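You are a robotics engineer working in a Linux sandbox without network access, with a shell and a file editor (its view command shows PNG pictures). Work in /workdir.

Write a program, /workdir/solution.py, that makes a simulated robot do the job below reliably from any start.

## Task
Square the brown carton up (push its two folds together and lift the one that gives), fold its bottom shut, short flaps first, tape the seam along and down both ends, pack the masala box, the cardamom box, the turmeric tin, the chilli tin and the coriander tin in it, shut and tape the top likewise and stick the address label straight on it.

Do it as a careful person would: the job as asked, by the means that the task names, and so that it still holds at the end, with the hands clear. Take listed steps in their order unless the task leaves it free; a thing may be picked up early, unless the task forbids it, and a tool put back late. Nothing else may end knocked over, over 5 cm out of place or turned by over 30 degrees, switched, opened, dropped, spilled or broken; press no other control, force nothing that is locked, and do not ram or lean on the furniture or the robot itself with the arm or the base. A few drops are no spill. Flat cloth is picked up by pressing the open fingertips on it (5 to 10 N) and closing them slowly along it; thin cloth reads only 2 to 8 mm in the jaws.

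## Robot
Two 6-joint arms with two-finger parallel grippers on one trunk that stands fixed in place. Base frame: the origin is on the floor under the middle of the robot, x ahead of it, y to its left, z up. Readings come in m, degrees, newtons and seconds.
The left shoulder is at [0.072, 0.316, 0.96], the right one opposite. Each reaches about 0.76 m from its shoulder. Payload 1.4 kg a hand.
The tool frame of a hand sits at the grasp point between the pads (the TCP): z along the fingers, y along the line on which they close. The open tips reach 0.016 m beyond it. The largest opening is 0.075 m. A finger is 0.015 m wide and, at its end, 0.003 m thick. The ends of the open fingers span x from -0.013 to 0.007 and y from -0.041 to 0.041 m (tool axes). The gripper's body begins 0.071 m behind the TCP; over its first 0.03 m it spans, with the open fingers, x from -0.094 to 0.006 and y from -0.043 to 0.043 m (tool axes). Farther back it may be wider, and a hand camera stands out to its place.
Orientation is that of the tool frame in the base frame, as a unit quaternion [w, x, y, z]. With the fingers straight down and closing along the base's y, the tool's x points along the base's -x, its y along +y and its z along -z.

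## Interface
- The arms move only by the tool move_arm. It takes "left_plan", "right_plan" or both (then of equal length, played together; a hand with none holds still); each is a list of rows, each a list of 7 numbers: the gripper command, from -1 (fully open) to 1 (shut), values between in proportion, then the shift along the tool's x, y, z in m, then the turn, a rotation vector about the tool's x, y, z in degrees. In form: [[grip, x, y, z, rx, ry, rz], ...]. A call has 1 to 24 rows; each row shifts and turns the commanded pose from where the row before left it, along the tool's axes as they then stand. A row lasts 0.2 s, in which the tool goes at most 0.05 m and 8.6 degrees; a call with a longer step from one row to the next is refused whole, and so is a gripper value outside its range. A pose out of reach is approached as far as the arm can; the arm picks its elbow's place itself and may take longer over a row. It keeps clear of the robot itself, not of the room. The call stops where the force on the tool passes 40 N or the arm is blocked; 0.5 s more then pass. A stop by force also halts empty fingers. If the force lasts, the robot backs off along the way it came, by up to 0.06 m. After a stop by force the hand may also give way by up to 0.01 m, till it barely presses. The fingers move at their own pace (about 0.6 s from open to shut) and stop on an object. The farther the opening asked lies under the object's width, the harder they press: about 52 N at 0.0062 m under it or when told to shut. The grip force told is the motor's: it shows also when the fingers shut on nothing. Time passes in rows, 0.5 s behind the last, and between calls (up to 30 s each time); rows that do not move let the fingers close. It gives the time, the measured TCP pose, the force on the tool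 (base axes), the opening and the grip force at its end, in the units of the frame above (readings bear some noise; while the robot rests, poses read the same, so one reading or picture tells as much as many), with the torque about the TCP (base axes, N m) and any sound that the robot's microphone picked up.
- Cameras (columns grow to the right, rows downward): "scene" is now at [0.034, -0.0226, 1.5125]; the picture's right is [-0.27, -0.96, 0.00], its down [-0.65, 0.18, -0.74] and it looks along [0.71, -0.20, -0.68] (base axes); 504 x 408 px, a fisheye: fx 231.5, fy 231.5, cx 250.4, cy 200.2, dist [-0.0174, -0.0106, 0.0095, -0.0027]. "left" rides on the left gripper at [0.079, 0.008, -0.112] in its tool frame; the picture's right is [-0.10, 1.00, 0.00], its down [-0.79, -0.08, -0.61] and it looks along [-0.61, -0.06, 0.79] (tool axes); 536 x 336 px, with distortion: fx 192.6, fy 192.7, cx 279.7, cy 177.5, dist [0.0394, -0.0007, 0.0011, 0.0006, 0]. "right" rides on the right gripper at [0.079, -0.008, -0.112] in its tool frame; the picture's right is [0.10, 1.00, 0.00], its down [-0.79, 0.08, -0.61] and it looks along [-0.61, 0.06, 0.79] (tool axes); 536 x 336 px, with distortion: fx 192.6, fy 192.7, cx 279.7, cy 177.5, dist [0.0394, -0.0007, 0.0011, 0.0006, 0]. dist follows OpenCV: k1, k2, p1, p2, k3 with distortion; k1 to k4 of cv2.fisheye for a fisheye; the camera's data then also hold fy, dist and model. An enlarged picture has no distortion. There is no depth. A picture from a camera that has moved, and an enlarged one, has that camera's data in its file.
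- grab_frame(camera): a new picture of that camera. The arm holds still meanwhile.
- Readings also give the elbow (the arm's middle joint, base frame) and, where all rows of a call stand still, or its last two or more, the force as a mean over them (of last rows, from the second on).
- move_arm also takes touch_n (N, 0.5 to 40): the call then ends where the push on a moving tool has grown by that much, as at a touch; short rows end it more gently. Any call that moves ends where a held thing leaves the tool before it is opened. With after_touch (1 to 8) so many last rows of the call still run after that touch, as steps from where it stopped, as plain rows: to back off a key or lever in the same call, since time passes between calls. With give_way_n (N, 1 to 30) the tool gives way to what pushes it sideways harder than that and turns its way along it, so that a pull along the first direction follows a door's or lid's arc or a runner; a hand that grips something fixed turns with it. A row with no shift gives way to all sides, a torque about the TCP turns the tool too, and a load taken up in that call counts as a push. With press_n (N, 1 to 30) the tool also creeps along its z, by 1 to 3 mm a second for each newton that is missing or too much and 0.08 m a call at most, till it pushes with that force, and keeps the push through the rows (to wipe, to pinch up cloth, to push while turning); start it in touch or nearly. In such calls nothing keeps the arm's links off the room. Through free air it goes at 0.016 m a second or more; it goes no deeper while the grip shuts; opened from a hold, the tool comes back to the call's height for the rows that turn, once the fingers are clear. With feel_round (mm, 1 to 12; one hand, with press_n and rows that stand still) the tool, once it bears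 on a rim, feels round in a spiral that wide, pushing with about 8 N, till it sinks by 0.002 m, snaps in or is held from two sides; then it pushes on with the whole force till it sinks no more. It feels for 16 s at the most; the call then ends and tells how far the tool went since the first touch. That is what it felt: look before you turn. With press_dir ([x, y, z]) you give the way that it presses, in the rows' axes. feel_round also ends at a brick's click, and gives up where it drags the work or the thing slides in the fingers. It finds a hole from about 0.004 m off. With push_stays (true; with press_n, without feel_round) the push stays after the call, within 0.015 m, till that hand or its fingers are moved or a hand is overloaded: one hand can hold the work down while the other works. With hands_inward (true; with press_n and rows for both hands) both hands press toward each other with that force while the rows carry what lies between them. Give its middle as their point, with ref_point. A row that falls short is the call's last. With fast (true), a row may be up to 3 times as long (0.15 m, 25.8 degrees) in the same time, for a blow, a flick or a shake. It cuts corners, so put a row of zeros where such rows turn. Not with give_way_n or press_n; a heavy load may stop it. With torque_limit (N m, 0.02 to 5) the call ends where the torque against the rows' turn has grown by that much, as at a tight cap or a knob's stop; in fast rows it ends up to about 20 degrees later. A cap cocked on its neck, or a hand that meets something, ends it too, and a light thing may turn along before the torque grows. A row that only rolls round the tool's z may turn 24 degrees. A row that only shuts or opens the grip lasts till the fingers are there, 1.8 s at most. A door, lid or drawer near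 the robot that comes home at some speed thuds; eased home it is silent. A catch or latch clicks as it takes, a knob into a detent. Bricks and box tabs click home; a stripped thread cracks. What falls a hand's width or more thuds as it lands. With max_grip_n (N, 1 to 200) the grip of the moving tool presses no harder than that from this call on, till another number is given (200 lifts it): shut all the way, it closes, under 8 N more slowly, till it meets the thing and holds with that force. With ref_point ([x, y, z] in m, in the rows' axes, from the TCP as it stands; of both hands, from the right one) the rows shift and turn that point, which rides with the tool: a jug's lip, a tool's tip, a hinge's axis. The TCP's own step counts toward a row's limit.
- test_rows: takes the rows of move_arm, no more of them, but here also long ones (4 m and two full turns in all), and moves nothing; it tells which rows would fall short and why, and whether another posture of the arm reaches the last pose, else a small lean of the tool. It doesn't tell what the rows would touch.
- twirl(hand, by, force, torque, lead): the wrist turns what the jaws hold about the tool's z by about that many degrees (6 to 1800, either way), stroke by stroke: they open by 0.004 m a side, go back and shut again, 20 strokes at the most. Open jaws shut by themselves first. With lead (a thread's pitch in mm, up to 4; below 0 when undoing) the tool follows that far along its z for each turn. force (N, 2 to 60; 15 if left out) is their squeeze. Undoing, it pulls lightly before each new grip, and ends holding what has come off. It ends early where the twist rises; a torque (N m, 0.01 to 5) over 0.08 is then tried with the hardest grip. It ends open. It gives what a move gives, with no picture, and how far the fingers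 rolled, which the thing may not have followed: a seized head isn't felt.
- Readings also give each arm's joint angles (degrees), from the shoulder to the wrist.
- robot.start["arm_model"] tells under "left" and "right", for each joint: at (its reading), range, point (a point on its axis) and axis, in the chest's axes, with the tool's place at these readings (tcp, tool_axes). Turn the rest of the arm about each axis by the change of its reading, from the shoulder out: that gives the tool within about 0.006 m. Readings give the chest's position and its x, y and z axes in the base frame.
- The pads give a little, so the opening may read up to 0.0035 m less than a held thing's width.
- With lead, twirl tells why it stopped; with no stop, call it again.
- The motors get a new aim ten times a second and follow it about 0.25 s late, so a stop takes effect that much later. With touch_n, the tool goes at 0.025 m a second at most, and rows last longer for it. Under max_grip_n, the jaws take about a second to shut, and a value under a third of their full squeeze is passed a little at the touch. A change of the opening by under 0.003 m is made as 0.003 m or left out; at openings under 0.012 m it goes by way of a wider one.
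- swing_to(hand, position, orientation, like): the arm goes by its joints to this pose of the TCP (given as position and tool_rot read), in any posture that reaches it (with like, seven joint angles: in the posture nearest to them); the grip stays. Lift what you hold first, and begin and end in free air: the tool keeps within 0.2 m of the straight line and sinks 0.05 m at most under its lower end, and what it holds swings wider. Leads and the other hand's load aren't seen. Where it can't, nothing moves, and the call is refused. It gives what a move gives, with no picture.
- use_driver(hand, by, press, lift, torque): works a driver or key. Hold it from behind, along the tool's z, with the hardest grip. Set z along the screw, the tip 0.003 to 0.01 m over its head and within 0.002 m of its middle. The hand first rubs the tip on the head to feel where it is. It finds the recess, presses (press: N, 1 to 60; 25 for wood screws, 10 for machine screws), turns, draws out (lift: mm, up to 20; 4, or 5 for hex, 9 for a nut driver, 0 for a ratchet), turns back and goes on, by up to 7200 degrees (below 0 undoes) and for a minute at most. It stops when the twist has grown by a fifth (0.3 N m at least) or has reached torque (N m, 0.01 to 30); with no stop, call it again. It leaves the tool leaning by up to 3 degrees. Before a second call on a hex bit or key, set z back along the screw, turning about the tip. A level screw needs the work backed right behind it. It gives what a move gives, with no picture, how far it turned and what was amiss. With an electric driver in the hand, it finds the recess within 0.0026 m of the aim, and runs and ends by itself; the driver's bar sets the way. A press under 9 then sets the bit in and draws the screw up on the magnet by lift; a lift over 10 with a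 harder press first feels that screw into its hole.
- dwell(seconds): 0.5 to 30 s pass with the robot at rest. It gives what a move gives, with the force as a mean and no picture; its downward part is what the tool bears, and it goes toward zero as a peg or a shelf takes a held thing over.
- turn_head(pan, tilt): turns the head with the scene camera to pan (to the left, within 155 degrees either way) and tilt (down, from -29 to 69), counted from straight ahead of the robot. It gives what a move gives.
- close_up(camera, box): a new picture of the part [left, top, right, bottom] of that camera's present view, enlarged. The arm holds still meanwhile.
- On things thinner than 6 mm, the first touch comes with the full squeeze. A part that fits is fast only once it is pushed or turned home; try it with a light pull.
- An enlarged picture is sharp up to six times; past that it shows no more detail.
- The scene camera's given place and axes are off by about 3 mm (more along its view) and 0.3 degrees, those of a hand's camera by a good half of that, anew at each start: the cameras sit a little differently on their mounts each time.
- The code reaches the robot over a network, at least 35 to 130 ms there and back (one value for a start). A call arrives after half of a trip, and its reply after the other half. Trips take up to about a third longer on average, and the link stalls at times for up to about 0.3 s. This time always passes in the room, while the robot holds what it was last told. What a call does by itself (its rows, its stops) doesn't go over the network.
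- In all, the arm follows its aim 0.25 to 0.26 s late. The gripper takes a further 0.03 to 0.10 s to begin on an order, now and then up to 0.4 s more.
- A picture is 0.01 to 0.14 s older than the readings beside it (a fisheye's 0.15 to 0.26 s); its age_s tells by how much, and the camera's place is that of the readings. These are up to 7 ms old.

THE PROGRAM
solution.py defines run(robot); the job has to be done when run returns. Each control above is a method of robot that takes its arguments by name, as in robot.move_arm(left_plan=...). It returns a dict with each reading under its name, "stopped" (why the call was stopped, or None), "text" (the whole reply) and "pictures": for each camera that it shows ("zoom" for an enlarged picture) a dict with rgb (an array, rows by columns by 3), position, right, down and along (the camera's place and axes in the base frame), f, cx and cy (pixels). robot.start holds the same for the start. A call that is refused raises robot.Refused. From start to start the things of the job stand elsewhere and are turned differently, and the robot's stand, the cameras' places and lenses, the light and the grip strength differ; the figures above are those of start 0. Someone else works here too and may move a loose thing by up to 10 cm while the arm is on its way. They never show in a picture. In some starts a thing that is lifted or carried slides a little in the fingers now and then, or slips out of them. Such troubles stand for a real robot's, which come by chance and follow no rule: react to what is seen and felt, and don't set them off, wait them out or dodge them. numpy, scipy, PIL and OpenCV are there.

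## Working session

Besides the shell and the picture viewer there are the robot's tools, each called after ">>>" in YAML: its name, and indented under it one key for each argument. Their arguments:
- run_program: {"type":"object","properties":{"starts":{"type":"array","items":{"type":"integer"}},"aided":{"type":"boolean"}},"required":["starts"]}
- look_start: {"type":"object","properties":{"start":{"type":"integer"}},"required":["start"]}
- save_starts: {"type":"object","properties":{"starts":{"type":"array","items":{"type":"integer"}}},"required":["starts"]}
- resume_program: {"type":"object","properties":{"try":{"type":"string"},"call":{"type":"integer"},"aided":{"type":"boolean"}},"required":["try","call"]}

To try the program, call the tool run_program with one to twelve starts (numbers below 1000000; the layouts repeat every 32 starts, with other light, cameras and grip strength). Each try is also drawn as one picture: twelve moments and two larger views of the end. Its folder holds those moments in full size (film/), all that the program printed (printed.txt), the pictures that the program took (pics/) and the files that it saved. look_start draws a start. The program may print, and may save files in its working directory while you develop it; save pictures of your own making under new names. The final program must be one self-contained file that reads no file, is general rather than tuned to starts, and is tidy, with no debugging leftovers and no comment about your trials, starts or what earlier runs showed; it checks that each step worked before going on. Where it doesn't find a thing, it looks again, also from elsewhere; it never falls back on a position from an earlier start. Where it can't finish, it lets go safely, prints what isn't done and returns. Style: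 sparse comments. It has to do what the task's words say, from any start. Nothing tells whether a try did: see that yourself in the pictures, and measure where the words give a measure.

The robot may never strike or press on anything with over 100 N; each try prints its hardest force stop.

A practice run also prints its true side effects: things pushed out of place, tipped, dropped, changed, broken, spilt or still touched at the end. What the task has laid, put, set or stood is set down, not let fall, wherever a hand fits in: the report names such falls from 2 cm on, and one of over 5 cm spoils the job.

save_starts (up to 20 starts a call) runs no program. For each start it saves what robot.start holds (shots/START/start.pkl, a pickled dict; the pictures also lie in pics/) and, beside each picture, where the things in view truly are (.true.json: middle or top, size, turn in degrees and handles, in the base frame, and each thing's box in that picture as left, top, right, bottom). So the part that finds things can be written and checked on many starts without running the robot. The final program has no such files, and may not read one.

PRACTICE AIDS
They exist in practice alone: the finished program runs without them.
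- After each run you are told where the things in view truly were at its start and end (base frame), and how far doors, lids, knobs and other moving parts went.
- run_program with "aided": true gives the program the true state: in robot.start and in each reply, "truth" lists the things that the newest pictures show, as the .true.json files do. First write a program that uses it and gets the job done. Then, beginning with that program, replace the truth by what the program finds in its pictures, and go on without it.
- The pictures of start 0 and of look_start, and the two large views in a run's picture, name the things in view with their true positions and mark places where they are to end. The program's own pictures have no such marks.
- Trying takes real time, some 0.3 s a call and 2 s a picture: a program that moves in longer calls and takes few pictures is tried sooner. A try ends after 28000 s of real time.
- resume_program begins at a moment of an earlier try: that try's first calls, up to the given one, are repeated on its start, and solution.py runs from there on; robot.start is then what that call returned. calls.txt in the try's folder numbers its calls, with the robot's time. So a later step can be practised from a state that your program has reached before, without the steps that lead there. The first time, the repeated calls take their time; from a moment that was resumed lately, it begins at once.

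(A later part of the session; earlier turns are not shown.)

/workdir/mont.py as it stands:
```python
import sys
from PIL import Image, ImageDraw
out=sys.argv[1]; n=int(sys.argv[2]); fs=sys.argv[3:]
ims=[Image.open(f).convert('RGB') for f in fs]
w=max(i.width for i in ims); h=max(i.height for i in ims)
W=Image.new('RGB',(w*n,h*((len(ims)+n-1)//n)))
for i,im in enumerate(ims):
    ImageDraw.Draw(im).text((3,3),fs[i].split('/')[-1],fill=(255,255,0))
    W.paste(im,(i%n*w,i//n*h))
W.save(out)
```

```bash
cd /workdir/dev; sed -n 821,1190p job.py
```

```text
        self.sweep((R,), False, start, 60, force=3)
        self.press_long(60)

    def clamp(self, centre, yaw, roll, force=0.0, off=0.0):
        """The open left fingertips and the shut right ones on the long walls, rolled with the carton."""
        n = yawed(yaw - 90) @ X
        left, right = (centre + s * (WIDTH / 2 + 0.0015 + off) * n for s in (1, -1))
        Rl, Rr = tool(rot(n, roll - 82) @ -Z - n, -n), tool(rot(n, roll - 58) @ -Z + n, n) @ rot(Z, -90)
        return {self.L: (*self.L.loaded(left - Rl @ (0.005, 0, 0.016), Rl, (-force * n, left)), opening(0.055)),
                self.R: (*self.R.loaded(right - Rr @ (0, 0, 0.017), Rr, (force * n, right)), 1)}

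    def roll_over(self):
        """Takes the carton between the hands and lays it on its far end, the open side toward the robot."""
        box, yaw = self.box, 168
        ahead, n = -yawed(yaw) @ X, yawed(yaw - 90) @ X
        middle, foot = box.at(h=0.001 - HEIGHT / 2), vec(max(0.325, self.edge + 0.025), 0.035, TABLE)

        def rolled(angle):
            return foot + rot(n, angle) @ ((FLAP + HEIGHT / 2) * Z - (LENGTH / 2 + 0.002) * ahead)

        self.travel(self.clamp(middle, box.yaw, 0, 0, 0.04))
        self.play(self.clamp(middle, box.yaw, 0, 0, 0.02), step=0.02)
        self.settle(self.L, self.R)
        self.play(self.clamp(middle, box.yaw, 0, 11), step=0.006, turn=2, rest=1)
        st(self, 'clamp'), tr(self, 'brown carton'), print('slack', (self.L.tip - self.R.tip) @ box.n - WIDTH)  #D
        way = [(lifted(middle + (rolled(55) - middle) * s, middle[2] + h), box.yaw + (yaw - box.yaw) * s, 60 * s)
               for s, h in ((0, 0.042), (0.25, 0.057), (0.5, 0.067), (0.75, 0.067), (1, 0.057))]
        for part in (way[:1], way[1:], [(rolled(a), yaw, a) for a in (60, 70, 80, 90)]):  #D
            self.play(*(self.clamp(*w, 12) for w in part), step=0.012, turn=4), tr(self, 'brown carton')  #D
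        self.play(*(self.clamp(rolled(90), yaw, 85, 0, off) for off in (0.025, 0.045)), step=0.012)
        self.note_upended(vec(*(foot + (FLAP + HEIGHT) / 2 * ahead)[:2], yaw - 180))
        print('lying', self.lying)  #D
        st(self, 'rolled'), tr(self, 'now', 'brown carton')  #D

    def note_upended(self, pose):
        self.lying, self.blocks['carton'] = pose, [slab(pose, (FLAP + HEIGHT, WIDTH + 0.005, LENGTH + 0.005))]

    def stand_upright(self):
        self.note_upended(self.lying)
        goal = Box(*BENCH, RIM)
        edge = lifted(self.lying, TABLE + LENGTH + 0.002) - yawed(self.lying[2]) @ X * (FLAP + HEIGHT) / 2
        self.stand_up(edge, self.lying[2], goal.at(-LENGTH / 2, 0, FLAP + 0.02))
        self.set_down(goal.at(-LENGTH / 2, 0, FLAP), heading(-goal.t))

    def upended(self):
        return not self.stands(UPSIDE_RIM, 90, find_upended, upended_shape, vec(self.edge + 0.14, 0.02, -12))

    def upright(self):
        return self.stands(RIM, 0, find_upended, upended_shape, self.lying)

    def turn_over(self):
        self.until(self.upended, 'the carton could not be tipped over', self.roll_over, tries=3)
        self.until(self.upright, 'the carton could not be stood upright', self.stand_upright, tries=4)

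    def spread(self, short, angle):
        """Bends a pair of flaps outward."""
        arms = (self.L, self.R)
        self.reach_flaps(arms, short, 22, -1)
        self.sweep(arms, short, 22, angle, -1, 1)
        st(self, 'spread'), tr(self, 'now', 'brown carton')  #D
        self.sweep(arms, short, angle, -10, -1)
        self.rise(*arms)
        self.blocks['carton'] = self.box.block(0.07, 0.11)

    def spread_flaps(self):
        self.spread(False, -88)
        self.spread(True, -88)
        self.rest()
        self.see_box(RIM, (-45, -45, -45, -45))


ROLLER = vec(0.1425, -0.0505, 0.029)
STRIP = np.array([(x, y, z) for x, y in ((0.079, 0.0439), (0.1517, -0.0428), (0.1545, -0.0505), (0.151, -0.059)) for z in (0.005, 0.053)])
WALL, OVER, TAIL = LENGTH / 2 + 0.014, 0.012, -0.044


class Taper(Folder):
    """Steers the gun's roller in the seam's plane: s along the seam, h over the top, with the handle leant ahead."""

    def gun_pose(self, s, h, lean, along=0.0, onto=0.0):
        box, (sin, cos) = self.box, sincos(lean)
        G = np.column_stack([-Z * cos - box.t * sin, Z * sin - box.t * cos, -box.n])
        r = box.at(*(self.shift + (s, 0.0008 * abs(along), h)))
        return self.R.loaded(r + G @ (TAPE_GRIP[0] - ROLLER), G @ TAPE_GRIP[1], (along * box.t - onto * Z, r), (5 * Z, r - G @ (0.12, -0.05, 0)))

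    def on_gun(self, points):
        return self.R.p + (points - TAPE_GRIP[0]) @ TAPE_GRIP[1] @ self.R.R.T

    def roll(self, *way, step=0.01):
        self.move({self.R: [self.gun_pose(*w) for w in way]}, step=step, turn=4, rest=1, strict=False)
        at = self.box.local(self.on_gun(ROLLER)) - self.shift
        if way[-1][3:4] != (-1.5,) or 'snap' in self.heard: print('roll', mm(way[-1][:2]), *way[-1][2:], 'at', mm(at), 'F', mm(self.box.local(self.box.c + self.R.force) / 1000), gunerr(self), self.last.get('heard', ''))  #D
        self.R.trim = self.R.trim - 0.5 * at[1] * self.box.n
        return at

    def hover(self, s, h, lean):
        at = self.roll((s, h, lean), step=0.015)
        self.R.trim = self.R.trim - (at[0] - s) * self.box.t - (at[2] - h) * Z

    def sight_roller(self):
        """The arm bends, so the roller is not quite where its readings put it. Beside the carton it shows against the table."""
        self.shift = vec(0, -0.16, TABLE + 0.09 - self.box.c[2])
        self.travel({self.R: self.gun_pose(-0.06, 0, 0)})
        read = self.on_gun(ROLLER)
        pic = self.look(read + 0.04 * Z, 60).ignore(self.whole, self.drawings)
        pic.free *= pic.mask([read + CORNERS * 0.085]) > pic.mask(box_shape((*self.box.c[:2], self.box.yaw, 0, *self.flaps), self.box.c[2]))
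        tape = 2 * np.clip(pic.card(), 0, 1) - 1
        across = tool(read - pic.o, Z)[:, :2]
        strip = self.on_gun(STRIP)
        off = across @ pic.fit(tape, lambda x: [strip + across @ x], [(a, b) for a in (-0.015, 0, 0.015) for b in (-0.015, 0, 0.015)], (0.004, 0.004), 3)
        print('sight', mm(self.box.local(self.box.c + off)), round(pic.share(tape, [strip + off]), 2), gunerr(self))  #D
        if pic.share(tape, [strip + off]) < 0.2:
            raise Upset('the roller is not to be seen')
        self.shift = -self.box.local(self.box.c + off)

    def pin(self, at, R, gap, force, above):
        L, p = self.L, at - 0.014 * R[:, 2]
        self.travel({L: (p + above * Z, R, opening(gap))})
        self.settle(L)
        push = 0.3 * force
        for _ in range(4):
            self.move({L: [L.loaded(p, R, (-push * Z, p))]}, step=0.01, rest=2)
            if L.force[2] > force - 3:
                break
            push += min(0.8 * (force - L.force[2]), 8)
        st(self, 'pin', L)  #D

    def unpin(self, aside):
        self.go(self.L, self.L.p + 0.055 * Z + aside, self.L.R, step=0.015)

    def is_shut(self):
        self.see_box(self.box.c[2], (90, 90, 90, 90))
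        raised = flaps_raised(self.picture, (*self.box.c[:2], self.box.yaw), self.box.c[2])
        print('raised', np.round(raised, 2))  #D
        return max(raised) < 0.3

    def hold_shut(self):
        """The open left hand presses both long flaps down."""
        for aside in (0, -0.009, 0.009):
            self.pin(self.box.at(0.06, aside, 0.006), tool(-Z - 0.6 * self.box.t, self.box.t), 0.075, 24, 0.08)
            if self.is_shut():
                return
            self.unpin(0.03 * Z)
        raise Upset('the long flaps cannot be held down')

    def hears(self, sound, *way):
        self.heard = []
        for w in way:
            self.roll(w)
        return sound in self.heard

    def start_tape(self):
        """Rolls up the far end. The tape rips off its roll once it has taken."""
        self.travel({self.R: self.gun_pose(-0.15, 0.02, 0)})
        for aside in (0, 0.011, -0.022):
            self.shift[1] += aside
            self.roll((-0.15, -0.03, 0), step=0.015)
            self.hover(-0.15, TAIL, 0)
            if self.hears('rip', (-WALL, TAIL, 0, 9, -1), (-WALL, -0.03, 0, 9, -1)):
                return self.roll((-WALL, -0.016, 0, 9, -2), (-WALL, -0.01, 0, 1, -1))
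        raise Upset('the tape does not take')

    def end_tape(self):
        """Rolls down the near end and tips the gun back till its blade cuts."""
        self.roll((0.1, 0.018, 54), (0.132, 0.018, 54), (0.132, -0.008, 54, 0, 2))
        self.roll((WALL, -0.01, 54, -7, 2))
        for onto in (1, 2.5, 4):
            if self.roll((WALL, TAIL, 54, -7, onto))[2] < TAIL + 0.008:
                break
        lean = next((a for a in range(54, 13, -5) if self.hears('snap', (WALL, TAIL, a, -1.5))), 14)
        self.roll((0.145, TAIL, lean), (0.145, 0.05, 10), step=0.015)

    def lay_tape(self):
        self.tape_ran = False
        self.bring_gun(self.park)
        self.take_gun(TAPE_GRIP)
        self.sight_roller()
        self.hold_shut()
        box = self.box
        self.start_tape()
        self.roll((-WALL, 0.017, 5, 0, -1), (-0.103, 0.017, 10))
        self.shift[2] += self.roll((-0.103, OVER, 12, 0.3, 7))[2] - OVER
        self.roll((-0.05, OVER, 15, 1, 7))
        self.unpin(0.02 * box.t)
        self.pin(box.at(0, 0.06, 0.004), tool(-Z - 1.4 * box.n - 0.55 * box.t, -Z), 0.04, 20, 0.03)
        self.roll((0.02, OVER, 30, 1, 7))
        at = self.roll((0.08, OVER, 50, 1, 7))
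        self.shift[2] += at[2] - OVER
        self.roll((0.18 - at[0], OVER, 54, 1, 7))
        self.end_tape()
        self.tape_ran = True
        self.unpin(0.03 * box.n)
        self.rest(self.L)
        self.lay_gun(self.park, TAPE_GRIP)

    def taped(self):
        shut = self.is_shut()
        box, pic = self.box, self.picture
        patches = [[[box.at(s, w, 0.003) + CORNERS * (0.025, 0.016, 0) @ yawed(-box.yaw)] for w in (0, -0.055, 0.055)] for s in np.linspace(-0.09, 0.09, 7)]
        richer = [pic.share(pic.sat, seam) - np.mean([pic.share(pic.sat, side) for side in sides]) for seam, *sides in patches]
        tail, *sides = [pic.share(pic.sat - pic.hue / 60, [box.at(LENGTH / 2, w, -0.034) + CORNERS * (0, 0.016, 0.012) @ yawed(-box.yaw)]) for w in (0, -0.052, 0.052)]
        print('taped', np.round(richer, 2), round(tail - np.mean(sides), 2))  #D
        return shut and self.tape_ran and min(richer) > 0.08 and tail - np.mean(sides) > 0.06

    def tape_seam(self):
        self.until(self.taped, 'the seam is not taped', self.lay_tape, tries=4)


SLOTS = ((-0.057, -0.033, 22), (-0.057, 0.033, 22), (0.074, -0.033, 3), (0.074, 0.033, 3), (0.019, 0, 15))


class Packer(Taper):
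    def sight_held(self, name, hang):
        """Where the held thing truly is against the hand's reading, along and across the carton."""
        L, box = self.L, self.box
        seen = find_held(self.look(L.p, 50), name, vec(*L.p[:2], box.yaw), L.p[2] - hang)
        if seen is None:
            raise Upset(f'the {name} is not to be seen in the hand')
        s, w, _ = np.clip(box.local(seen) - box.local(L.p), -0.02, 0.02)
        self.across.append(w)
        print('held', mm((s, w)), thing(self, name) and mm(box.local(np.array(thing(self, name)['centre'])) - box.local(L.p)))  #D
        return s * box.t + np.median(self.across) * box.n

    def pack_one(self, name, s, w, pitch):
        L, box = self.L, self.box
        self.see_goods(name)
        pitches = sorted(range(0, pitch + 11, 4), key=lambda a: abs(a - pitch))
        if (way := self.grasp(name, pitches)) is None:
            self.set_aside(name, [BENCH_ZONE])
            if (way := self.grasp(name, pitches)) is None:
                raise Failed(f'the {name} cannot be taken upright')
        self.pick(name, way)
        R = rot(box.t, -7 * np.sign(w)) @ yawed(box.yaw + 180) @ rot(Y, -pitch) @ down()
        hang = GRASP_Z - TABLE + 0.00025 * pitch
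        spot = lifted(box.at(s, w), TABLE + 0.009 + hang)
        inward = lifted(box.c - spot, 0) * 0.25
        over = spot + inward + 0.165 * Z
        self.travel({L: (over, L.leant(over, R, 8))})
        self.go(L, spot + inward + 0.11 * Z, R, step=0.02)
        self.settle(L)
        spot = spot - self.sight_held(name, hang)
        self.move({L: [(spot + inward + 0.055 * Z,), (spot + 0.045 * Z,)]}, step=0.015)
        self.put(spot, L.gap + 0.012)
        intrue(self, name, s, w)  #D
        self.move({L: [(spot + 0.045 * Z,), (spot + inward + 0.11 * Z,), (over, L.leant(over, R, 8))]}, step=0.025)

    def packed(self, name):
        self.see_box(RIM, self.flaps)
        pic = self.picture
        mouth = pic.mask([self.box.c + CORNERS * (LENGTH, WIDTH, 0) @ yawed(-self.box.yaw)]) > 0
        return any(area > 0.0003 for area, _ in pic.blobs(goods_colour(pic, name)[1] & mouth, TABLE + 0.04, 3))

    def pack(self):
        self.across = []
        for name, slot in zip(GOODS, SLOTS):
            self.until(lambda: self.packed(name), f'the {name} is not in the carton', self.pack_one, name, *slot)
            del self.goods[name]
            self.blocks.pop(name, None)


ASIDE = -0.028


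def pinch_pose(tip, yaw, pitch):
    """Jaws that close on a level sheet, with their ends at tip."""
    R = yawed(yaw) @ rot(Y, 90 - pitch) @ tool(X, Y)
    return tip - 0.016 * R[:, 2], R


class Job(Packer):
    def return_gun(self):
        self.bring_gun(self.gun_home)

    def turn_box(self, yaw=210):
        """Turns the carton to the left on the spot, a fingertip on each long wall."""
        box = self.box

        def tips(turned, off=0.0):
            now = Box(*box.c[:2], turned, RIM)
            hands = {self.L: tool(-Z - 0.6 * now.n, now.t), self.R: tool(-Z + 0.9 * box.n, -box.n)}
            return {a: fingertip(a, now.at(0.075 * a.side, (WIDTH / 2 + 0.004 + off) * a.side, -0.04), R) for a, R in hands.items()}

        self.travel(tips(box.yaw, 0.035))
        self.settle(self.L, self.R, within=0.004)
        self.play(*(tips(a) for a in np.linspace(box.yaw, yaw, 7)), tips(yaw, 0.035), step=0.018)
        self.blocks['carton'] = Box(*box.c[:2], yaw, RIM).block(0.01, 0.02)
        self.rest()
        self.see_box(RIM, (90, 90, 90, 90), (*box.c[:2], yaw))

    def peel_label(self):
        R = self.R
        self.see_tools()
        ahead, middle = yawed(self.label[2]) @ X, lifted(self.label, LABEL_Z)
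        p, Q = pinch_pose(middle + 0.002 * Z - 0.046 * ahead, self.label[2], 45)
        self.travel({R: (p - 0.05 * Q[:, 2], Q, opening(0.04))})
        self.settle(R)
        seen = find_label_near(self.glance(R), self.label)
        print('label hover', seen is not None and mm((seen - middle) @ yawed(self.label[2])))  #D
        if seen is None or np.linalg.norm(seen - middle) > 0.025:
            raise Upset('the label has been moved')
        p = p + 0.6 * (seen - middle)
        self.go(R, p, step=0.01)
        self.settle(R)
        self.glance(R)  #D
        self.go(R, grip=1, max_grip_n=7)
        self.go(R, grip=1, max_grip_n=200)
        st(self, 'label', R)  #D
        if not 0.0008 < R.gap < 0.008:
            raise Upset('the label was missed')
        R.load = np.array([[x, 0, z, 0.015] for x in (-0.025, 0.025) for z in (0.03, 0.06, 0.1)])
        self.go(R, p + 0.1 * Z - 0.05 * ahead, step=0.012)
        self.glance(R), tr(self, 'address label')  #D

    def label_hold(self, ahead, h):
        return pinch_pose(self.box.at(-ahead, ASIDE, h), self.box.yaw - 180, 58)

    def aim_label(self):
        """Steers the hanging label over its place, by sight."""
        R, box = self.R, self.box
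        p, Q = self.label_hold(-0.02, 0.092)
        self.travel({R: (p, Q)})
        self.settle(R)
        edge = p + 0.005 * Q[:, 2]
        for _ in range(4):
            pic = self.look(box.at(0, ASIDE, 0.05), 45)
            pic.free[:] = 1
            seen = find_held_label(pic, edge, box.yaw - 180)
            tr(self, 'address label')  #D
            if seen is None:
                raise Upset('the label is not in the hand')
            off, turned = lifted(seen - edge, 0), seen[2] - box.yaw + 180
            if np.linalg.norm(off) < 0.004 and abs(turned) < 1.5:
                return
            R.trim, R.twist = R.trim - off, yawed(-turned) @ R.twist
            self.go(R, rest=1)

    def dab(self, at, force, gap=0.0):
        """The left fingertips press on the top."""
        Q = tool(-Z - 0.6 * self.box.n, self.box.n)
        return (*fingertip(self.L, at, Q, -force * Z)[:2], opening(gap))

    def lay_label(self):
        L, R, box = self.L, self.R, self.box
        self.aim_label()
        for k, w in enumerate(((-0.02, 0.075), (-0.021, 0.062), (-0.03, 0.048), (-0.039, 0.035), (-0.044, 0.024))):
            self.move({R: [self.label_hold(*w)]}, step=0.008, rest=1)
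            st(self, 'lay', R), tr(self, 'address label')  #D
        self.look(box.at(0, ASIDE, 0.03), 45)  #D
        self.travel({L: self.dab(box.at(-0.028, ASIDE, 0.045), 0, 0.03)})
        self.settle(L)
        self.move({L: [self.dab(box.at(-0.028, ASIDE, 0.002), 8, 0.03)]}, step=0.008, rest=1)
        st(self, 'dab'), self.look(box.at(0, ASIDE, 0.03), 45), tr(self, 'address label')  #D
        R.let_go()
        self.go(R, R.cp + 0.006 * Z, grip=opening(0.015))
        self.go(R, R.cp + 0.04 * box.t, step=0.006)
        st(self, 'back', R), self.look(box.at(0, ASIDE, 0.03), 45), tr(self, 'address label')  #D
        self.go(R, R.cp + 0.03 * box.t + 0.05 * Z)
        self.rest(R)
        self.move({L: [self.dab(box.at(-0.028, ASIDE, 0.04), 0, 0.03)]}, step=0.015)
        self.look(box.at(0, ASIDE, 0.03), 45), tr(self, 'address label')  #D
        self.move({L: [self.dab(box.at(0.03, ASIDE, 0.04), 0, 0.03), self.dab(box.at(0.03, ASIDE, 0.002), 8, 0.03)]}, step=0.012, rest=1)
        st(self, 'dab', L)  #D
        self.move({L: [self.dab(box.at(0.03, ASIDE, 0.05), 0, 0.03)]}, step=0.015)
        self.rest()
        self.see_box(RIM, (90, 90, 90, 90))
        print(find_stuck_label(self.picture, vec(*self.box.at(0, ASIDE)[:2], self.box.yaw), RIM + 0.003), self.box.at(0, ASIDE)), tr(self, 'address label')  #D
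```

```bash
cd /workdir/dev; cat dbg.py; cat e1.py; cat e2.py; cat mk.sh; cat offjob.py; cat t28.py
```

```text
# ---- development helpers ----
from PIL import Image
import pickle, time, glob, copy, sys
np.set_printoptions(precision=4, suppress=True, linewidth=200)
NPIC = [0]
def shot(b, v, reply=None):
    NPIC[0] += 1
    f = sys._getframe(2); names = []
    while f and len(names) < 1:
        if f.f_code.co_name not in ('search', 'find', '<lambda>', 'look', 'glance'): names.append(f.f_code.co_name)
        f = f.f_back
    name = 'p%03d_%s' % (NPIC[0], names[0])
    Image.fromarray(v.rgb).save(name + '.png')
    if reply and reply.get('truth'): b.last['truth'] = reply['truth']
    d = {k: getattr(v, k) for k in ('o', 'R', 'K', 'fisheye', 'dist', 'blue')}
    d.update(truth=reply and reply.get('truth'), q=(b.L.q, b.R.q), gap=(b.L.gap, b.R.gap), free=np.packbits(v.free > 0))
    pickle.dump(d, open(name + '.pkl', 'wb'))
def st(b, tag, *arms):
    for a in arms or (b.L, b.R):
        print('  ', tag, a.name[0], 't%.0f' % b.last['t'], mm(a.p), 'e', mm(a.p - a.cp), 'F', mm(a.force / 1000), 'gap %.1f' % (1000 * a.gap))
def tr(b, *keys):
    out = []
    for t in b.last.get('truth') or []:
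        n = t['name'].replace('brown carton ', '')
        if 'now' in t and 'now' in keys and not (abs(t['now']) < 2.5 or 'wall' in n and abs(t['now'] - 90) < 3.5): out.append('%s=%.0f' % (''.join(w[0] for w in n.split()), t['now']))
        elif t['name'] in keys: out.append('%s %s/%.0f/%s' % (n, mm(t.get('centre', t.get('top'))), t.get('yaw'), t.get('tilt')))
    if out: print('   T:', ' '.join(sorted(out)))
def thing(b, name):
    for t in b.last.get('truth') or []:
        if t['name'] == name: return t
def err(b, name, pose):
    t = thing(b, name if name not in ('flat', 'tube', 'box') else 'brown carton'); more = ''
    if not t: return print('seen', name, np.round(pose, 3)) if 'gun' not in name else None
    c, yaw = np.array(t['centre']), t['yaw']
    if name in ('flat', 'tube'):
        yaw += 90; c = c - 0.075 * yawed(yaw) @ Y
        w = thing(b, 'brown carton left wall') or thing(b, 'brown carton right wall'); more = w and w['now']
    if name == 'address label': yaw += 90
    if name == 'box':
        d = min((s * 0.0765 * yawed(yaw - pose[3]) @ Y for s in (1, -1)), key=lambda d: np.linalg.norm((c + d)[:2] - pose[:2])); c = c + d; more = t['tilt']
    e = (1000 * (pose[:2] - c[:2])).round()
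    if name not in ('box', 'tube', 'flat'):
        if np.abs(e).max() < 5.5 and ('tin' in name or abs(wrap(pose[2] - yaw, 180)) < 6): return
    print('seen', name, mm(pose[:2]), mm(pose[2:] / 1000), 'err', mm(e / 1000), round(wrap(pose[2] - yaw, 180), 1), more)
def truebox(b):
    t = thing(b, 'brown carton')
    if not t: return b.box
    c = np.array(t['centre']); k = min((t['yaw'], t['yaw'] + 180), key=lambda a: abs(wrap(a - b.box.yaw)))
    n = yawed(k - 90) @ X
    c = min((c + s * 0.0765 * n for s in (1, -1)), key=lambda p: np.linalg.norm((p - b.box.c)[:2]))
    return Box(*c[:2], k, b.box.c[2])
def gunerr(b):
    g = thing(b, 'red tape gun')
    if not g: return ''
    c, h = np.array(g['centre']), np.array(g['handles'][0])
    ec, eh = c - b.on_gun(vec(0, 0, 0.029)), h - b.on_gun(vec(-0.0927, -0.0178, 0.029))
    e = ec + 1.5 * (ec - eh)
    return 'err ' + mm(b.box.local(b.box.c + e)) + ' true ' + mm(truebox(b).local(b.on_gun(ROLLER) + e))
def mm(v): return ','.join('%d' % round(1000 * x) for x in v)
def intrue(b, name, s, w):
    t = thing(b, name)
    if t: print('   inside', name, mm(truebox(b).local(np.array(t['centre'])) - (s, w, -0.077)), round(wrap(t['yaw'] - b.box.yaw, 180)), t.get('tilt'))
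_take = Body.take
_KNOWN = ('stopped', 'text', 'truth', 'pictures', 'chest', 'head pan', '_position', '_tool_rot', '_contact_force', '_mean force', '_wrist_torque', '_finger_gap', '_gripper_force', '_joint angles', '_elbow', 'joints allow', 'stops so far')
def _logtake(self, r):
    for k in r:
        if k != 't' and not any(s in k for s in _KNOWN) and not (k == 'heard' and set(r[k].split(', ')) == {'rip'}): print('   [t=%s] %s: %s' % (r.get('t'), k, r[k]))
    if r.get('stopped'): print('   [t=%s] STOP %s' % (r.get('t'), r['stopped'].split(';')[0].split('(the read')[0]))
    return _take(self, r)
Body.take = _logtake
_route = Body.route
def _logroute(self, arm, goal, gap, **k):
    way = _route(self, arm, goal, gap, **k)
    Q = np.vstack([np.linspace(a, b, 2 + int(np.abs(b - a).max() / 0.07)) for a, b in zip(way, way[1:])])
    r = self.room(arm, Q, gap)
    if r.min() < min(r[0], r[-1], 0.015) - 0.006 or r[-1] < -0.004: print('   TIGHT route', arm.name, r[[0, r.argmin(), -1]].round(3), sys._getframe(2).f_code.co_name)
    return way
Body.route = _logroute
class Counted:
    def __init__(self, robot): self.__dict__.update(real=robot, n=0)
    def __getattr__(self, k):
        v = getattr(self.real, k)
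        if k in ('start', 'Refused'): return v
        def call(*a, **kw):
            self.n += 1
            return v(*a, **kw)
        return call
def _key(b): return np.r_[b.last['t'] * 0.002, b.L.p, b.R.p]
def mark(b, name):
    b.go(b.R)
    d = {k: v for k, v in b.__dict__.items() if k not in ('robot', 'L', 'R', 'last', 'whole', 'box', 'picture')}
    d['whole'] = {k: getattr(b.whole, k) for k in ('o', 'R', 'K', 'fisheye', 'dist', 'blue', 'rgb')}
    if getattr(b, 'box', None): d['box'] = (*b.box.c[:2], b.box.yaw, b.box.c[2])
    arms = [{k: getattr(x, k) for k in ('cp', 'cR', 'sent', 'trim', 'twist', 'grip', 'load', 'source')} for x in (b.L, b.R)]
    pickle.dump((_key(b), name, d, arms, b.robot.n), open('mark_%03d_%s.pkl' % (b.robot.n, name), 'wb'))
    print('== %s @%d t=%.0f cpu=%.0f' % (name, b.robot.n, b.last['t'], time.process_time()))
def resume(b):
    b.robot = Counted(b.robot)
    if b.last['t'] < 0.5: return None
    best = min(((np.abs(m[0] - _key(b)).sum(), i, m) for i, m in enumerate(pickle.load(open(f, 'rb')) for f in sorted(glob.glob('/workdir/runs/*/mark_*.pkl'))[::-1][:500])), key=lambda k: (round(k[0], 3), k[1]))
    _, name, d, arms, b.robot.n = best[2]
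    w = Picture.__new__(Picture); w.__dict__.update(d['whole']); d['whole'] = w
    if 'box' in d: d['box'] = Box(*d['box'])
    d['blocks']['trunk'] = b.blocks['trunk']
    x, low, high = d['card']; d['blocks']['card'] = [(vec(x, (low + high) / 2, TABLE) + rot(Y, 20) @ (0.06, 0, 0.15), rot(Y, 20), vec(0.12, high - low, 0.3))]
    if 'box' in d and d['box'].c[2] < 0.87: d['box'].c[2] = RIM
    b.__dict__.update(d)
    for x, s in zip((b.L, b.R), arms): x.__dict__.update(s)
    print('resumed after', name, round(best[0], 4))
    return name
import builtins
LOG = open('log.txt', 'w')
def print(*a, **k):
    builtins.print(*a, file=LOG, flush=True)
def stages(b, names, last=None):
    done = resume(b)
    for name in names[names.index(done) + 1 if done else 0:]:
        try: getattr(b, name.rstrip('0123456789'))()
        except (Failed, Upset) as e:
            builtins.print('FAILED', name, e); print('FAILED', name, e); b.look(vec(0.42, 0, 0.8), 110); tr(b, 'now', 'brown carton'); return
        mark(b, name)
        if name == last: return
ALL = ['survey', 'square', 'park_gun', 'stand_tube', 'crease_flaps', 'true_tube', 'shut_bottom', 'tape_seam', 'turn_over', 'true_tube2', 'spread_flaps', 'pack', 'shut_top', 'tape_seam2', 'return_gun', 'turn_box', 'peel_label', 'lay_label']
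def run(robot):
    stages(Job(robot), ALL, LAST)
def run(robot):
    b = Job(robot); m = pickle.load(open('/workdir/runs/084_start56/mark_543_tape_seam2.pkl', 'rb')); d = m[2]
    w = Picture.__new__(Picture); w.__dict__.update(d['whole']); d['whole'] = w; d['box'] = Box(*d['box']); b.__dict__.update(d)
    b.look(b.box.c, 60); st(b, 'now'); tr(b, 'now', 'brown carton', 'red tape gun'); print(gunerr(b))
    b.glance(b.R); b.glance(b.L)
#!/bin/bash
cd /workdir/dev; cat base.py see.py job.py dbg.py "$@" > /workdir/solution.py; python3 -m py_compile /workdir/solution.py; python3 -m pyflakes /workdir/solution.py 2>/dev/null
from offsee import *
exec(open('/workdir/dev/job.py').read())
def job(f):
    m = pickle.load(open(f, 'rb'))
    class Rb: start = S
    b = (globals().get('Job') or Folder)(Rb); b.__dict__.update({k: v for k, v in m[2].items() if k != 'whole'})
    if 'box' in m[2]: b.box = Box(*m[2]['box'])
    b.L.q = b.L.chain.ik(vec(0, 0.54, 0.96), down(105))[0]; b.R.q = b.R.chain.ik(vec(0, -0.44, 0.96), down(-105))[0]
    return b
def rooms(b, a, p, Rm, gap):
    q, m = a.chain.ik(p, Rm); c, r = a.balls(q, gap)
    out = {n: min((float((d := outside(c[0], *k) - r).min().round(3)), int(d.argmin()) - len(r)) for k in ks) for n, ks in b.blocks.items()}
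    return round(float(m)), {n: v for n, v in out.items() if v[0] < 0.025}
from offjob import *
from PIL import Image
def load(f):
    d = pickle.load(open(f + '.pkl', 'rb')); K = d['K']
    p = Picture(dict(rgb=np.array(Image.open(f + '.png')), position=d['o'], right=d['R'][:, 0], down=d['R'][:, 1], along=d['R'][:, 2], f=K[0, 0], fy=K[1, 1], cx=K[0, 2], cy=K[1, 2], dist=d['dist'], model='fisheye' if d['fisheye'] else 'pin'), d['blue'])
    p.free = np.unpackbits(d['free'])[:p.free.size].reshape(p.free.shape).astype(np.float32); p.truth = d['truth']
    return p
if __name__ == '__main__':
  ims = []
  for f in sorted(glob.glob('/workdir/runs/068*/p*_see_box.png')):
    whole = load(f.rsplit('/', 1)[0] + '/p001_stages'); pic = load(f[:-4])
    x, low, high = find_table(whole)[3]
    m = whole.mask([CORNERS * (0.12, high - low, 0.3) + (x + 0.06, (low + high) / 2, TABLE + 0.15)]) & (whole.card() > 0.1)
    m[whole.on_plane(np.stack(np.meshgrid(np.arange(504), np.arange(408)), -1), TABLE)[..., 0] < x] = 0
    pic.ignore(whole, cv2.dilate(m, np.ones((3, 3), np.uint8)))
    t0 = time.time(); pose = find_box(pic, vec(*BENCH), UPSIDE_RIM, (0, 0, 0, 0)); print(f, pose, time.time() - t0)
    im = (pic.rgb * (0.5 + 0.5 * pic.free[..., None])).astype(np.uint8)
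    if pose is not None: draw(im, pic, box_shape(pose, UPSIDE_RIM))
    ims.append(im)
  Image.fromarray(np.hstack(ims)).save('/tmp/a.png')
```

```bash
cd /workdir; ./lg1 088 65 '== stand_tube' 90; echo; echo ------; ./lg1 088 66 '== shut_bottom' 110
```

```text
== stand_tube @127 t=272 cpu=13
== crease_flaps @128 t=273 cpu=13
fetch 488,-311,993 -69 -23 0 0
 flap r t286 486,-312,981 e -2,-1,2 F 1,0,2 gap 0.0
 T: bc 536,-147,941/151/128 bw=111 lw=69 rw=69
UPSET fetch_box the flap was missed
seen box 470,-179 212,0,61,19,22,-36 err -29,35 61.0 128
fetch 510,-243,993 -58 -121 0 0
 flap r t308 514,-240,982 e 4,2,3 F -2,0,0 gap 0.0
 T: bc 572,-91,907/148/107 bw=110 lw=70 rw=70
UPSET fetch_box the flap was missed
seen box 562,-138 191,0,61,32,15,-36 err 2,39 72.3 91
fetch 577,-211,993 -79 -121 0 0
 flap r t331 578,-210,978 e 1,1,-1 F -3,0,0 gap 0.0
 T: bc 627,-140,866/119/91 bw=110 lw=70 rw=70
UPSET fetch_box the flap was missed
seen box 560,-138 191,0,61,32,22,-36 err 0,39 72.2 91
fetch 575,-212,993 -79 -121 0 0
 flap r t354 576,-212,979 e 1,0,0 F -4,-1,-1 gap 0.0
 T: bc 627,-140,866/119/91 bw=110 lw=70 rw=70
UPSET fetch_box the flap was missed
seen box 562,-138 192,0,61,32,12,-36 err 2,39 72.8 91
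fetch 577,-211,993 -78 -121 0 0
 flap r t377 579,-212,984 e 2,-1,5 F -2,0,-1 gap 0.0
 T: bc 627,-140,866/119/91 bw=110 lw=70 rw=70
UPSET fetch_box the flap was missed
seen box 542,-176 119,0,61,4,-10,6 err -18,1 0.3 91
fetch 596,-272,993 -61 -31 0 0
 flap r t400 593,-270,979 e -2,2,0 F -4,0,0 gap 2.6
 T: bc 620,-128,868/124/92 btf=-18 bw=94 lbf=3 lw=86
 set r t408 528,-36,979 e -2,1,2 F 6,4,4 gap 2.6
 T: bc 476,87,867/161/92 btf=-22 bw=102 lbf=3 lw=78
seen box 435,8 168,0,61,-2,-9,29 err -16,-7 7.5 92
== true_tube @199 t=420 cpu=23
 T: bbf=-14 bc 474,33,866/-170/96 bw=170 fbf=-28 lbf=21 lw=10 rbf=14 rw=10
short [([ 0.053, -0.021, -0.008]), ([-0.067, -0.005, -0.013])]
 T: bbf=-6 bc 447,57,944/-170/106 bw=148 fbf=-31 lbf=11 lw=32 rbf=8 rtf=14 rw=32
 nip r t464 539,-13,881 e 0,1,-3 F -8,-3,-1 gap 7.3
 T: bc 414,237,866/163/92 bw=123 fbf=-14 lbf=6 lw=57
 T: bc 414,237,866/163/92 bw=123 fbf=-14 lbf=6 lw=57
 nip r t479 329,25,882 e -2,-3,-2 F 4,3,0 gap 7.0
 T: bc 414,237,866/163/92 btf=-22 bw=123 lbf=6 lw=57 rw=57
 T: bc 414,237,866/163/92 btf=-22 bw=123 fbf=-14 lbf=6 lw=57 rw=57
seen box 350,186 150,0,90,90,-20,0 err -42,23 -12.6 92
fetch 445,132,993 -30 -31 3 0
 flap r t505 445,131,982 e 0,-1,3 F 1,0,1 gap 0.0
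 T: bc 408,249,866/165/92 bw=125 fbf=-14 lbf=7 lw=55
UPSET fetch_box the flap was missed
seen box 347,203 146,0,90,90,-20,-8 err -41,28 -18.7 92
fetch 439,142,993 -34 -31 4 0
 flap r t531 440,139,973 e 1,-3,-6 F 2,1,0 gap 0.0
 T: bc 404,261,866/168/92 bw=126 fbf=-14 lbf=7 lw=54
UPSET fetch_box the flap was missed
seen box 346,213 148,0,90,90,-18,-9 err -42,27 -19.9 92
fetch 439,155,993 -32 -31 6 0
 flap r t560 448,173,1007 e 8,17,28 F -5,-5,11 gap 0.0
 T: bc 442,279,873/168/94 bw=124 fbf=-14 lbf=18 lw=56 rw=56
UPSET fetch_box the flap was missed
seen box 366,232 158,0,90,90,10,-2 err -43,16 -9.7 92
fetch 468,192,993 -22 -31 17 0
 flap r t589 467,191,984 e -1,-1,5 F -3,-4,0 gap 2.6
 T: bc 410,281,868/-177/91 bw=116 fbf=-14 lbf=9 lw=64
 set r t598 534,-39,992 e 4,-2,15 F 0,-3,17 gap 2.6
 T: bc 473,40,876/174/81 bw=117 fbf=-14 ftf=8 lbf=8 lw=63
seen box 451,-24 185,0,90,90,22,6 err -12,21 12.2 92
fetch 458,-99,993 -85 -121 0 0
 flap r t622 456,-99,981 e -2,0,2 F 0,0,2 gap 2.6
 T: bbf=4 bc 442,30,866/-174/91 btf=-22 bw=119 fbf=-14 lbf=7 lw=61 rw=61
 set r t628 386,-51,979 e -10,-7,2 F 0,2,10 gap 2.6
 T: bbf=6 bc 460,38,866/150/90 btf=-22 bw=126 fbf=-14 lbf=9 lw=54 rw=54
 [t=631.1] right hand out of reach, approached as far as the arm can: row 1 (row 1: joint 4 at its end (1 is at the shoulder); short by 0.01 m and 1.0 degrees)
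seen box 410,31 193,0,90,90,81,-5 err -15,51 43.2 92
fetch 427,-42,993 -77 -121 0 0
 flap r t652 427,-40,980 e 0,2,1 F 0,0,3 gap 2.6
 T: bc 475,56,866/141/92 bw=127 fbf=-14 lbf=7 lw=53 rw=53
 set r t657 391,-50,977 e -5,-5,0 F 4,2,3 gap 2.6
 T: bc 506,-21,875/95/96 bw=125 fbf=-14 lbf=11 lw=55 rw=55
seen box 428,53 241,0,90,90,81,-72 err -7,79 -33.4 92
 T: bc 504,-1,866/80/92 bw=133 fbf=-17 lbf=7 lw=47 rw=47
long [([-0.002, 0.037, 0.044]), ([ 0.004, -0.036, 0.043])]
 shut l t690 381,73,913 e 4,0,2 F 1,-1,1 gap 0.0
 shut r t690 453,25,926 e 3,1,3 F -3,-2,0 gap 0.0
 T: bc 511,-3,866/79/92 btf=-22 bw=132 fbf=-17 lbf=7 lw=48 rw=48
seen box 464,88 254,0,90,90,22,24 err 28,77 -5.4 92
== shut_bottom @325 t=709 cpu=41
gun hover (([-3., -3., -1.]), (-1.5))
 gun r t725 329,-205,768 e 1,-1,1 F -1,-1,5 gap 21.8
 TIGHT route right [ 0.032 -0.045 -0.028] sight_roller
 [t=744.6] right hand out of reach, approached as far as the arm can: row 21 (row 21: joint 4, 6 at its end (1 is at the shoulder); short by 0.001 m and 6.0 degrees)
 TIGHT route right [ 0.026 -0.028 -0.028] sight_roller

------
== shut_bottom @224 t=530 cpu=26
gun hover (([ 7., 13., 2.]), (-0.7))
 gun r t546 289,-169,768 e 0,-3,1 F -1,1,2 gap 22.1
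sight -6,16,6 0.98 err -7,19,7 true -65,-143,-82
 pin l t571 380,52,934 e 22,-15,18 F -2,2,21 gap 74.3
seen box 438,8 144,0,90,90,90,90 err -3,3 0.5 90
raised [0. 0.01]
roll -150,-30 0 at -149,4,-27 F -2,0,-2 err 0,20,7 true -139,10,-25 
roll -150,-44 0 at -149,3,-39 F 0,1,-2 err 0,23,7 true -138,12,-38 
roll -124,-44 0 9 -1 at -117,4,-47 F -9,-2,-7 err -18,19,8 true -124,7,-45 rip
roll -124,-30 0 9 -1 at -115,2,-38 F -8,1,-6 err -16,21,8 true -122,6,-36 
roll -124,-10 0 1 -1 at -126,1,-11 F -2,1,-4 err -6,21,4 true -123,4,-13 rip
roll -103,17 10 at -101,2,16 F -4,3,-1 err -1,20,9 true -92,4,19 
roll -103,12 12 0.3 7 at -100,-1,10 F -1,2,6 err -2,22,13 true -93,4,17 rip
roll -50,12 15 1 7 at -53,0,11 F -1,2,4 err 0,23,13 true -43,7,16 rip
 pin l t603 471,69,928 e -8,-27,34 F 0,0,19 gap 39.9
roll 20,12 30 1 7 at 30,1,10 F -1,0,5 err 8,22,12 true 47,6,14 rip, rip
roll 80,12 50 1 7 at 83,2,14 F -3,-2,4 err 8,14,7 true 100,0,13 rip, rip
roll 97,12 54 1 7 at 120,-5,-16 F 0,0,-3 err 12,13,3 true 142,-8,-19 
roll 132,-8 54 0 2 at 135,-5,-15 F 0,0,-2 err 9,12,1 true 153,-9,-20 
roll 124,-10 54 -7 2 at 105,-17,-9 F 4,-2,-1 err 12,12,-1 true 127,-21,-16 
roll 124,-44 54 -7 1 at 105,-8,-43 F 4,-1,-2 err 12,12,-3 true 126,-11,-52 rip
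 [t=628.9] heard: snap
roll 124,-44 14 -1.5 at 116,6,-36 F 2,4,-2 err 14,22,4 true 139,12,-38 snap
roll 145,50 10 at 144,0,55 F -1,-2,-8 err 14,23,6 true 167,8,54 
 laid r t655 304,-165,772 e 9,-4,6 F -2,0,1 gap 21.8
seen box 440,8 145,0,90,90,90,90 err -1,1 0.6 90
raised [0. 0.04]
taped [0.3 0.3 0.3 0.31 0.31 0.32 0.32] 0.16
== tape_seam @290 t=668 cpu=32
 clamp l t689 492,88,870 e 24,5,-2 F 12,13,-1 gap 55.0
 clamp r t689 386,-50,888 e -1,-21,-21 F -13,-15,5 gap 0.0
 T: bc 503,63,866/140/90
slack 0.0003818940770878576
 T: bc 504,59,901/138/90
 T: bc 364,108,875/-168/82
 T: bc 460,87,866/179/91
lying [ 0.4116 0.0166 -12. ]
 rolled l t700 477,119,925 e 0,-23,65 F -8,1,24 gap 54.4
 rolled r t700 431,-121,864 e 5,2,1 F 5,0,0 gap 0.0
 T: bbf=90 bc 462,115,866/179/83 btf=5 fbf=89 lbf=96 rbf=93
stands [24393. 23481.] [ 0.4562 0.0069 178.7 0. 90. 90. 90. 90. ]
seen box 456,7 179,0,90,90,90,90 err -1,-1 0.7 90
AGAIN the carton could not be tipped over
 [t=734.6] left hand out of reach, approached as far as the arm can: row 1 (row 1: joint 4 at its end (1 is at the shoulder); short by 0.004 m and 2.0 degrees)
UPSET roll_over left hand out of reach, approached as far as the arm can
stands [24393. 23457.] [ 0.4562 0.0064 178.8 0. 90. 90. 90. 90. ]
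seen box 456,6 179,0,90,90,90,90 err -1,-1 0.8 90
AGAIN the carton could not be tipped over
 [t=765.1] left hand out of reach, approached as far as the arm can: row 19 (row 19: joint 4 at its end (1 is at the shoulder); short by 0.003 m and 3.0 degrees)
 [t=765.9] left hand out of reach, approached as far as the arm can: row 1 (row 1: joint 4 at its end (1 is at the shoulder); short by 0.003 m and 3.0 degrees)
UPSET roll_over left hand out of reach, approached as far as the arm can
stands [24386. 23474.] [ 0.4562 0.0064 178.7 0. 90. 90. 90. 90. ]
seen box 456,6 179,0,90,90,90,90 err -1,-1 0.7 90
AGAIN the carton could not be tipped over
FAILED turn_over the carton could not be tipped over
 T: bc 460,84,866/178/90
```

```bash
cd /workdir; ./lg1 088 65 . 60 | sed -n '1,/== stand_tube/p'; ls runs/088_start65 | grep png | tr '\n' ' '; ls runs/088_start66 | grep png | tr '\n' ' '
```

```text
table 0.233 [-0.644 0.744] [ 0.668 -0.144 0.3 ] [-5.2 0.3 1.2 -2.3 0. -3.7]
seen flat 382,46 24 err -1,1 0.6 None
== survey @9 t=15 cpu=2
seen flat 382,46 24 err -1,1 0.7 None
hover turmeric tin 0 1 5 0
 grip l t25 443,372,770 e 0,0,2 F -1,-1,2 gap 52.5
 put l t29 443,466,770 e 0,1,6 F 3,3,10 gap 52.5
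hover coriander tin 0 -2 6 0
 grip l t37 412,285,770 e -2,0,1 F -1,0,2 gap 52.8
 put l t45 278,614,772 e 0,-1,6 F 0,-2,12 gap 52.8
 drawn l t67 380,187,764 e -18,-6,5 F -5,-1,12 gap 0.0
 drawn r t67 336,-3,769 e 5,-13,4 F 6,-2,15 gap 0.0
seen flat 389,81 2 err -1,1 0.5 None
 drawn l t105 356,186,764 e -14,-9,5 F 2,-4,12 gap 0.0
 drawn r t105 352,-4,770 e 5,-6,4 F 7,1,10 gap 0.0
seen flat 386,87 2 err -1,0 0.5 None
deep dict_values([(6.534979816974484e-05), (0.0011002882860121632)])
 touch l t141 379,286,752 e 0,2,4 F 2,10,7 gap 0.0
 touch r t141 387,-97,756 e -13,-29,1 F -4,-9,8 gap 0.0
 squeezed l t147 376,283,753 e 4,27,-23 F -1,22,4 gap 0.0
 squeezed r t147 400,-87,780 e -10,-71,-32 F 6,-18,0 gap 0.0
 T: bc 386,161,742/-87/0 bw=171 lw=9
 T: bc 386,160,742/-89/0 bw=136 lw=44
seen tube 389,88 2,31 err 2,3 0.8 None
 hooked l t186 380,292,751 e -3,-1,10 F -1,11,14 gap 0.0
 hooked r t186 385,102,907 e 2,18,16 F -3,-4,8 gap 43.4
 T: bc 387,166,744/-88/1 bw=76 lw=104 rw=104
 over r t196 374,146,863 e -2,2,23 F 0,-8,28 gap 42.1
 T: bc 384,140,742/-87/0 bw=45 rw=135
seen tube 391,65 3,85 err 1,0 0.4 None
== square @93 t=208 cpu=9
parking [ 0.375 -0.21 -35. ] 1.47
gun move [ 0.437 -0.229 2.5 ] [ 0.375 -0.21 -35. ] 0 1.0 1.0
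gun hover (([-0., 5., 0.]), (-2.1))
 gun r t218 353,-248,766 e 0,-1,0 F 0,-1,4 gap 21.8
 laid r t224 296,-175,768 e 1,1,3 F 0,0,-2 gap 21.8
== park_gun @108 t=232 cpu=10
seen tube 391,65 4,85 err 1,0 0.6 None
 TIGHT route right [ 0.032 -0.007 -0.007] take_flap
 flap r t249 270,130,905 e -3,0,-7 F 1,0,1 gap 5.7
 T: bc 413,147,742/-91/0 bw=95 lw=85 rw=85
 [t=262.4] STOP stopped in row 4 (right hand): the force on the tool passed its limit at 44 N 
UPSET raise_tube stopped in row 4 (right hand): the force on the tool passed its limit at 44 N 
stands [32847. 31547.] [ 0.4633 -0.2039 103.15 -7.925 36.25 18.75 -27.5 10. ]
seen box 463,-204 103,-8,36,19,-28,10 err -45,14 -47.9 128
== stand_tube @127 t=272 cpu=13
film.png p001_stages.png p002_see_goods.png p003_see_tools.png p004_see_flat.png p005_see_flat.png p006_pick.png p007_pick.png p008_see_flat.png p009_see_flat.png p010_see_tube.png p011_see_tube.png p012_see_tools.png p013_take_gun.png p014_see_tools.png p015_see_tube.png p016_stands.png p017_see_box.png p018_see_box.png p019_see_box.png p020_see_box.png p021_see_box.png p022_see_box.png p023_see_box.png p024_see_box.png p025_see_box.png p026_see_box.png p027_see_box.png p028_see_box.png p029_see_box.png p030_see_box.png p031_see_tools.png p032_take_gun.png p033_see_box.png p034_see_tools.png p035_take_gun.png p036_see_box.png p037_see_tools.png p038_take_gun.png p039_see_box.png p040_see_tools.png p041_take_gun.png p042_see_tools.png p043_take_gun.png p044_see_box.png p045_stages.png film.png p001_stages.png p002_see_goods.png p003_see_tools.png p004_see_flat.png p005_see_flat.png p006_pick.png p007_pick.png p008_see_goods.png p009_pick.png p010_see_goods.png p011_see_flat.png p012_see_flat.png p013_see_tube.png p014_see_tube.png p015_see_tools.png p016_take_gun.png p017_see_tools.png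 p018_see_tube.png p019_stands.png p020_see_box.png p021_see_box.png p022_see_box.png p023_see_box.png p024_see_box.png p025_see_tools.png p026_take_gun.png p027_sight_roller.png p028_see_box.png p029_see_box.png p030_stands.png p031_stands.png p032_stands.png p033_stages.png 
```

```bash
cd /workdir; ./mont.py /tmp/a.png 3 runs/088_start65/p015*.png runs/088_start65/p016*.png runs/088_start65/p018*.png runs/088_start65/p022*.png runs/088_start65/p023*.png runs/088_start65/p029*.png 2>&1 || python3 mont.py /tmp/a.png 3 runs/088_start65/p015*.png runs/088_start65/p016*.png runs/088_start65/p018*.png runs/088_start65/p022*.png runs/088_start65/p023*.png runs/088_start65/p029*.png; sed -n 108,128p runs/088_start65/calls.txt | cut -c1-200; ls runs/088_start65/film | head -20
```

```text
bash: line 681: ./mont.py: Permission denied
108 231.7 s move_arm
109 231.8 s close_up
110 237.5 s move_arm
111 242.3 s move_arm
112 243.3 s move_arm
113 244.2 s move_arm
114 245.2 s move_arm
115 247.0 s move_arm
116 248.6 s move_arm
117 253.6 s move_arm
118 257.4 s move_arm
119 258.6 s move_arm
120 259.8 s move_arm
121 260.8 s move_arm
122 262.4 s move_arm
123 263.4 s move_arm
124 267.4 s move_arm
125 270.8 s move_arm
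126 270.9 s close_up
127 272.5 s move_arm
128 273.3 s move_arm
00_0s.png
01_33s.png
02_72s.png
03_101s.png
04_147s.png
05_215s.png
06_303s.png
07_429s.png
08_592s.png
09_693s.png
10_823s.png
11_952s.png
```

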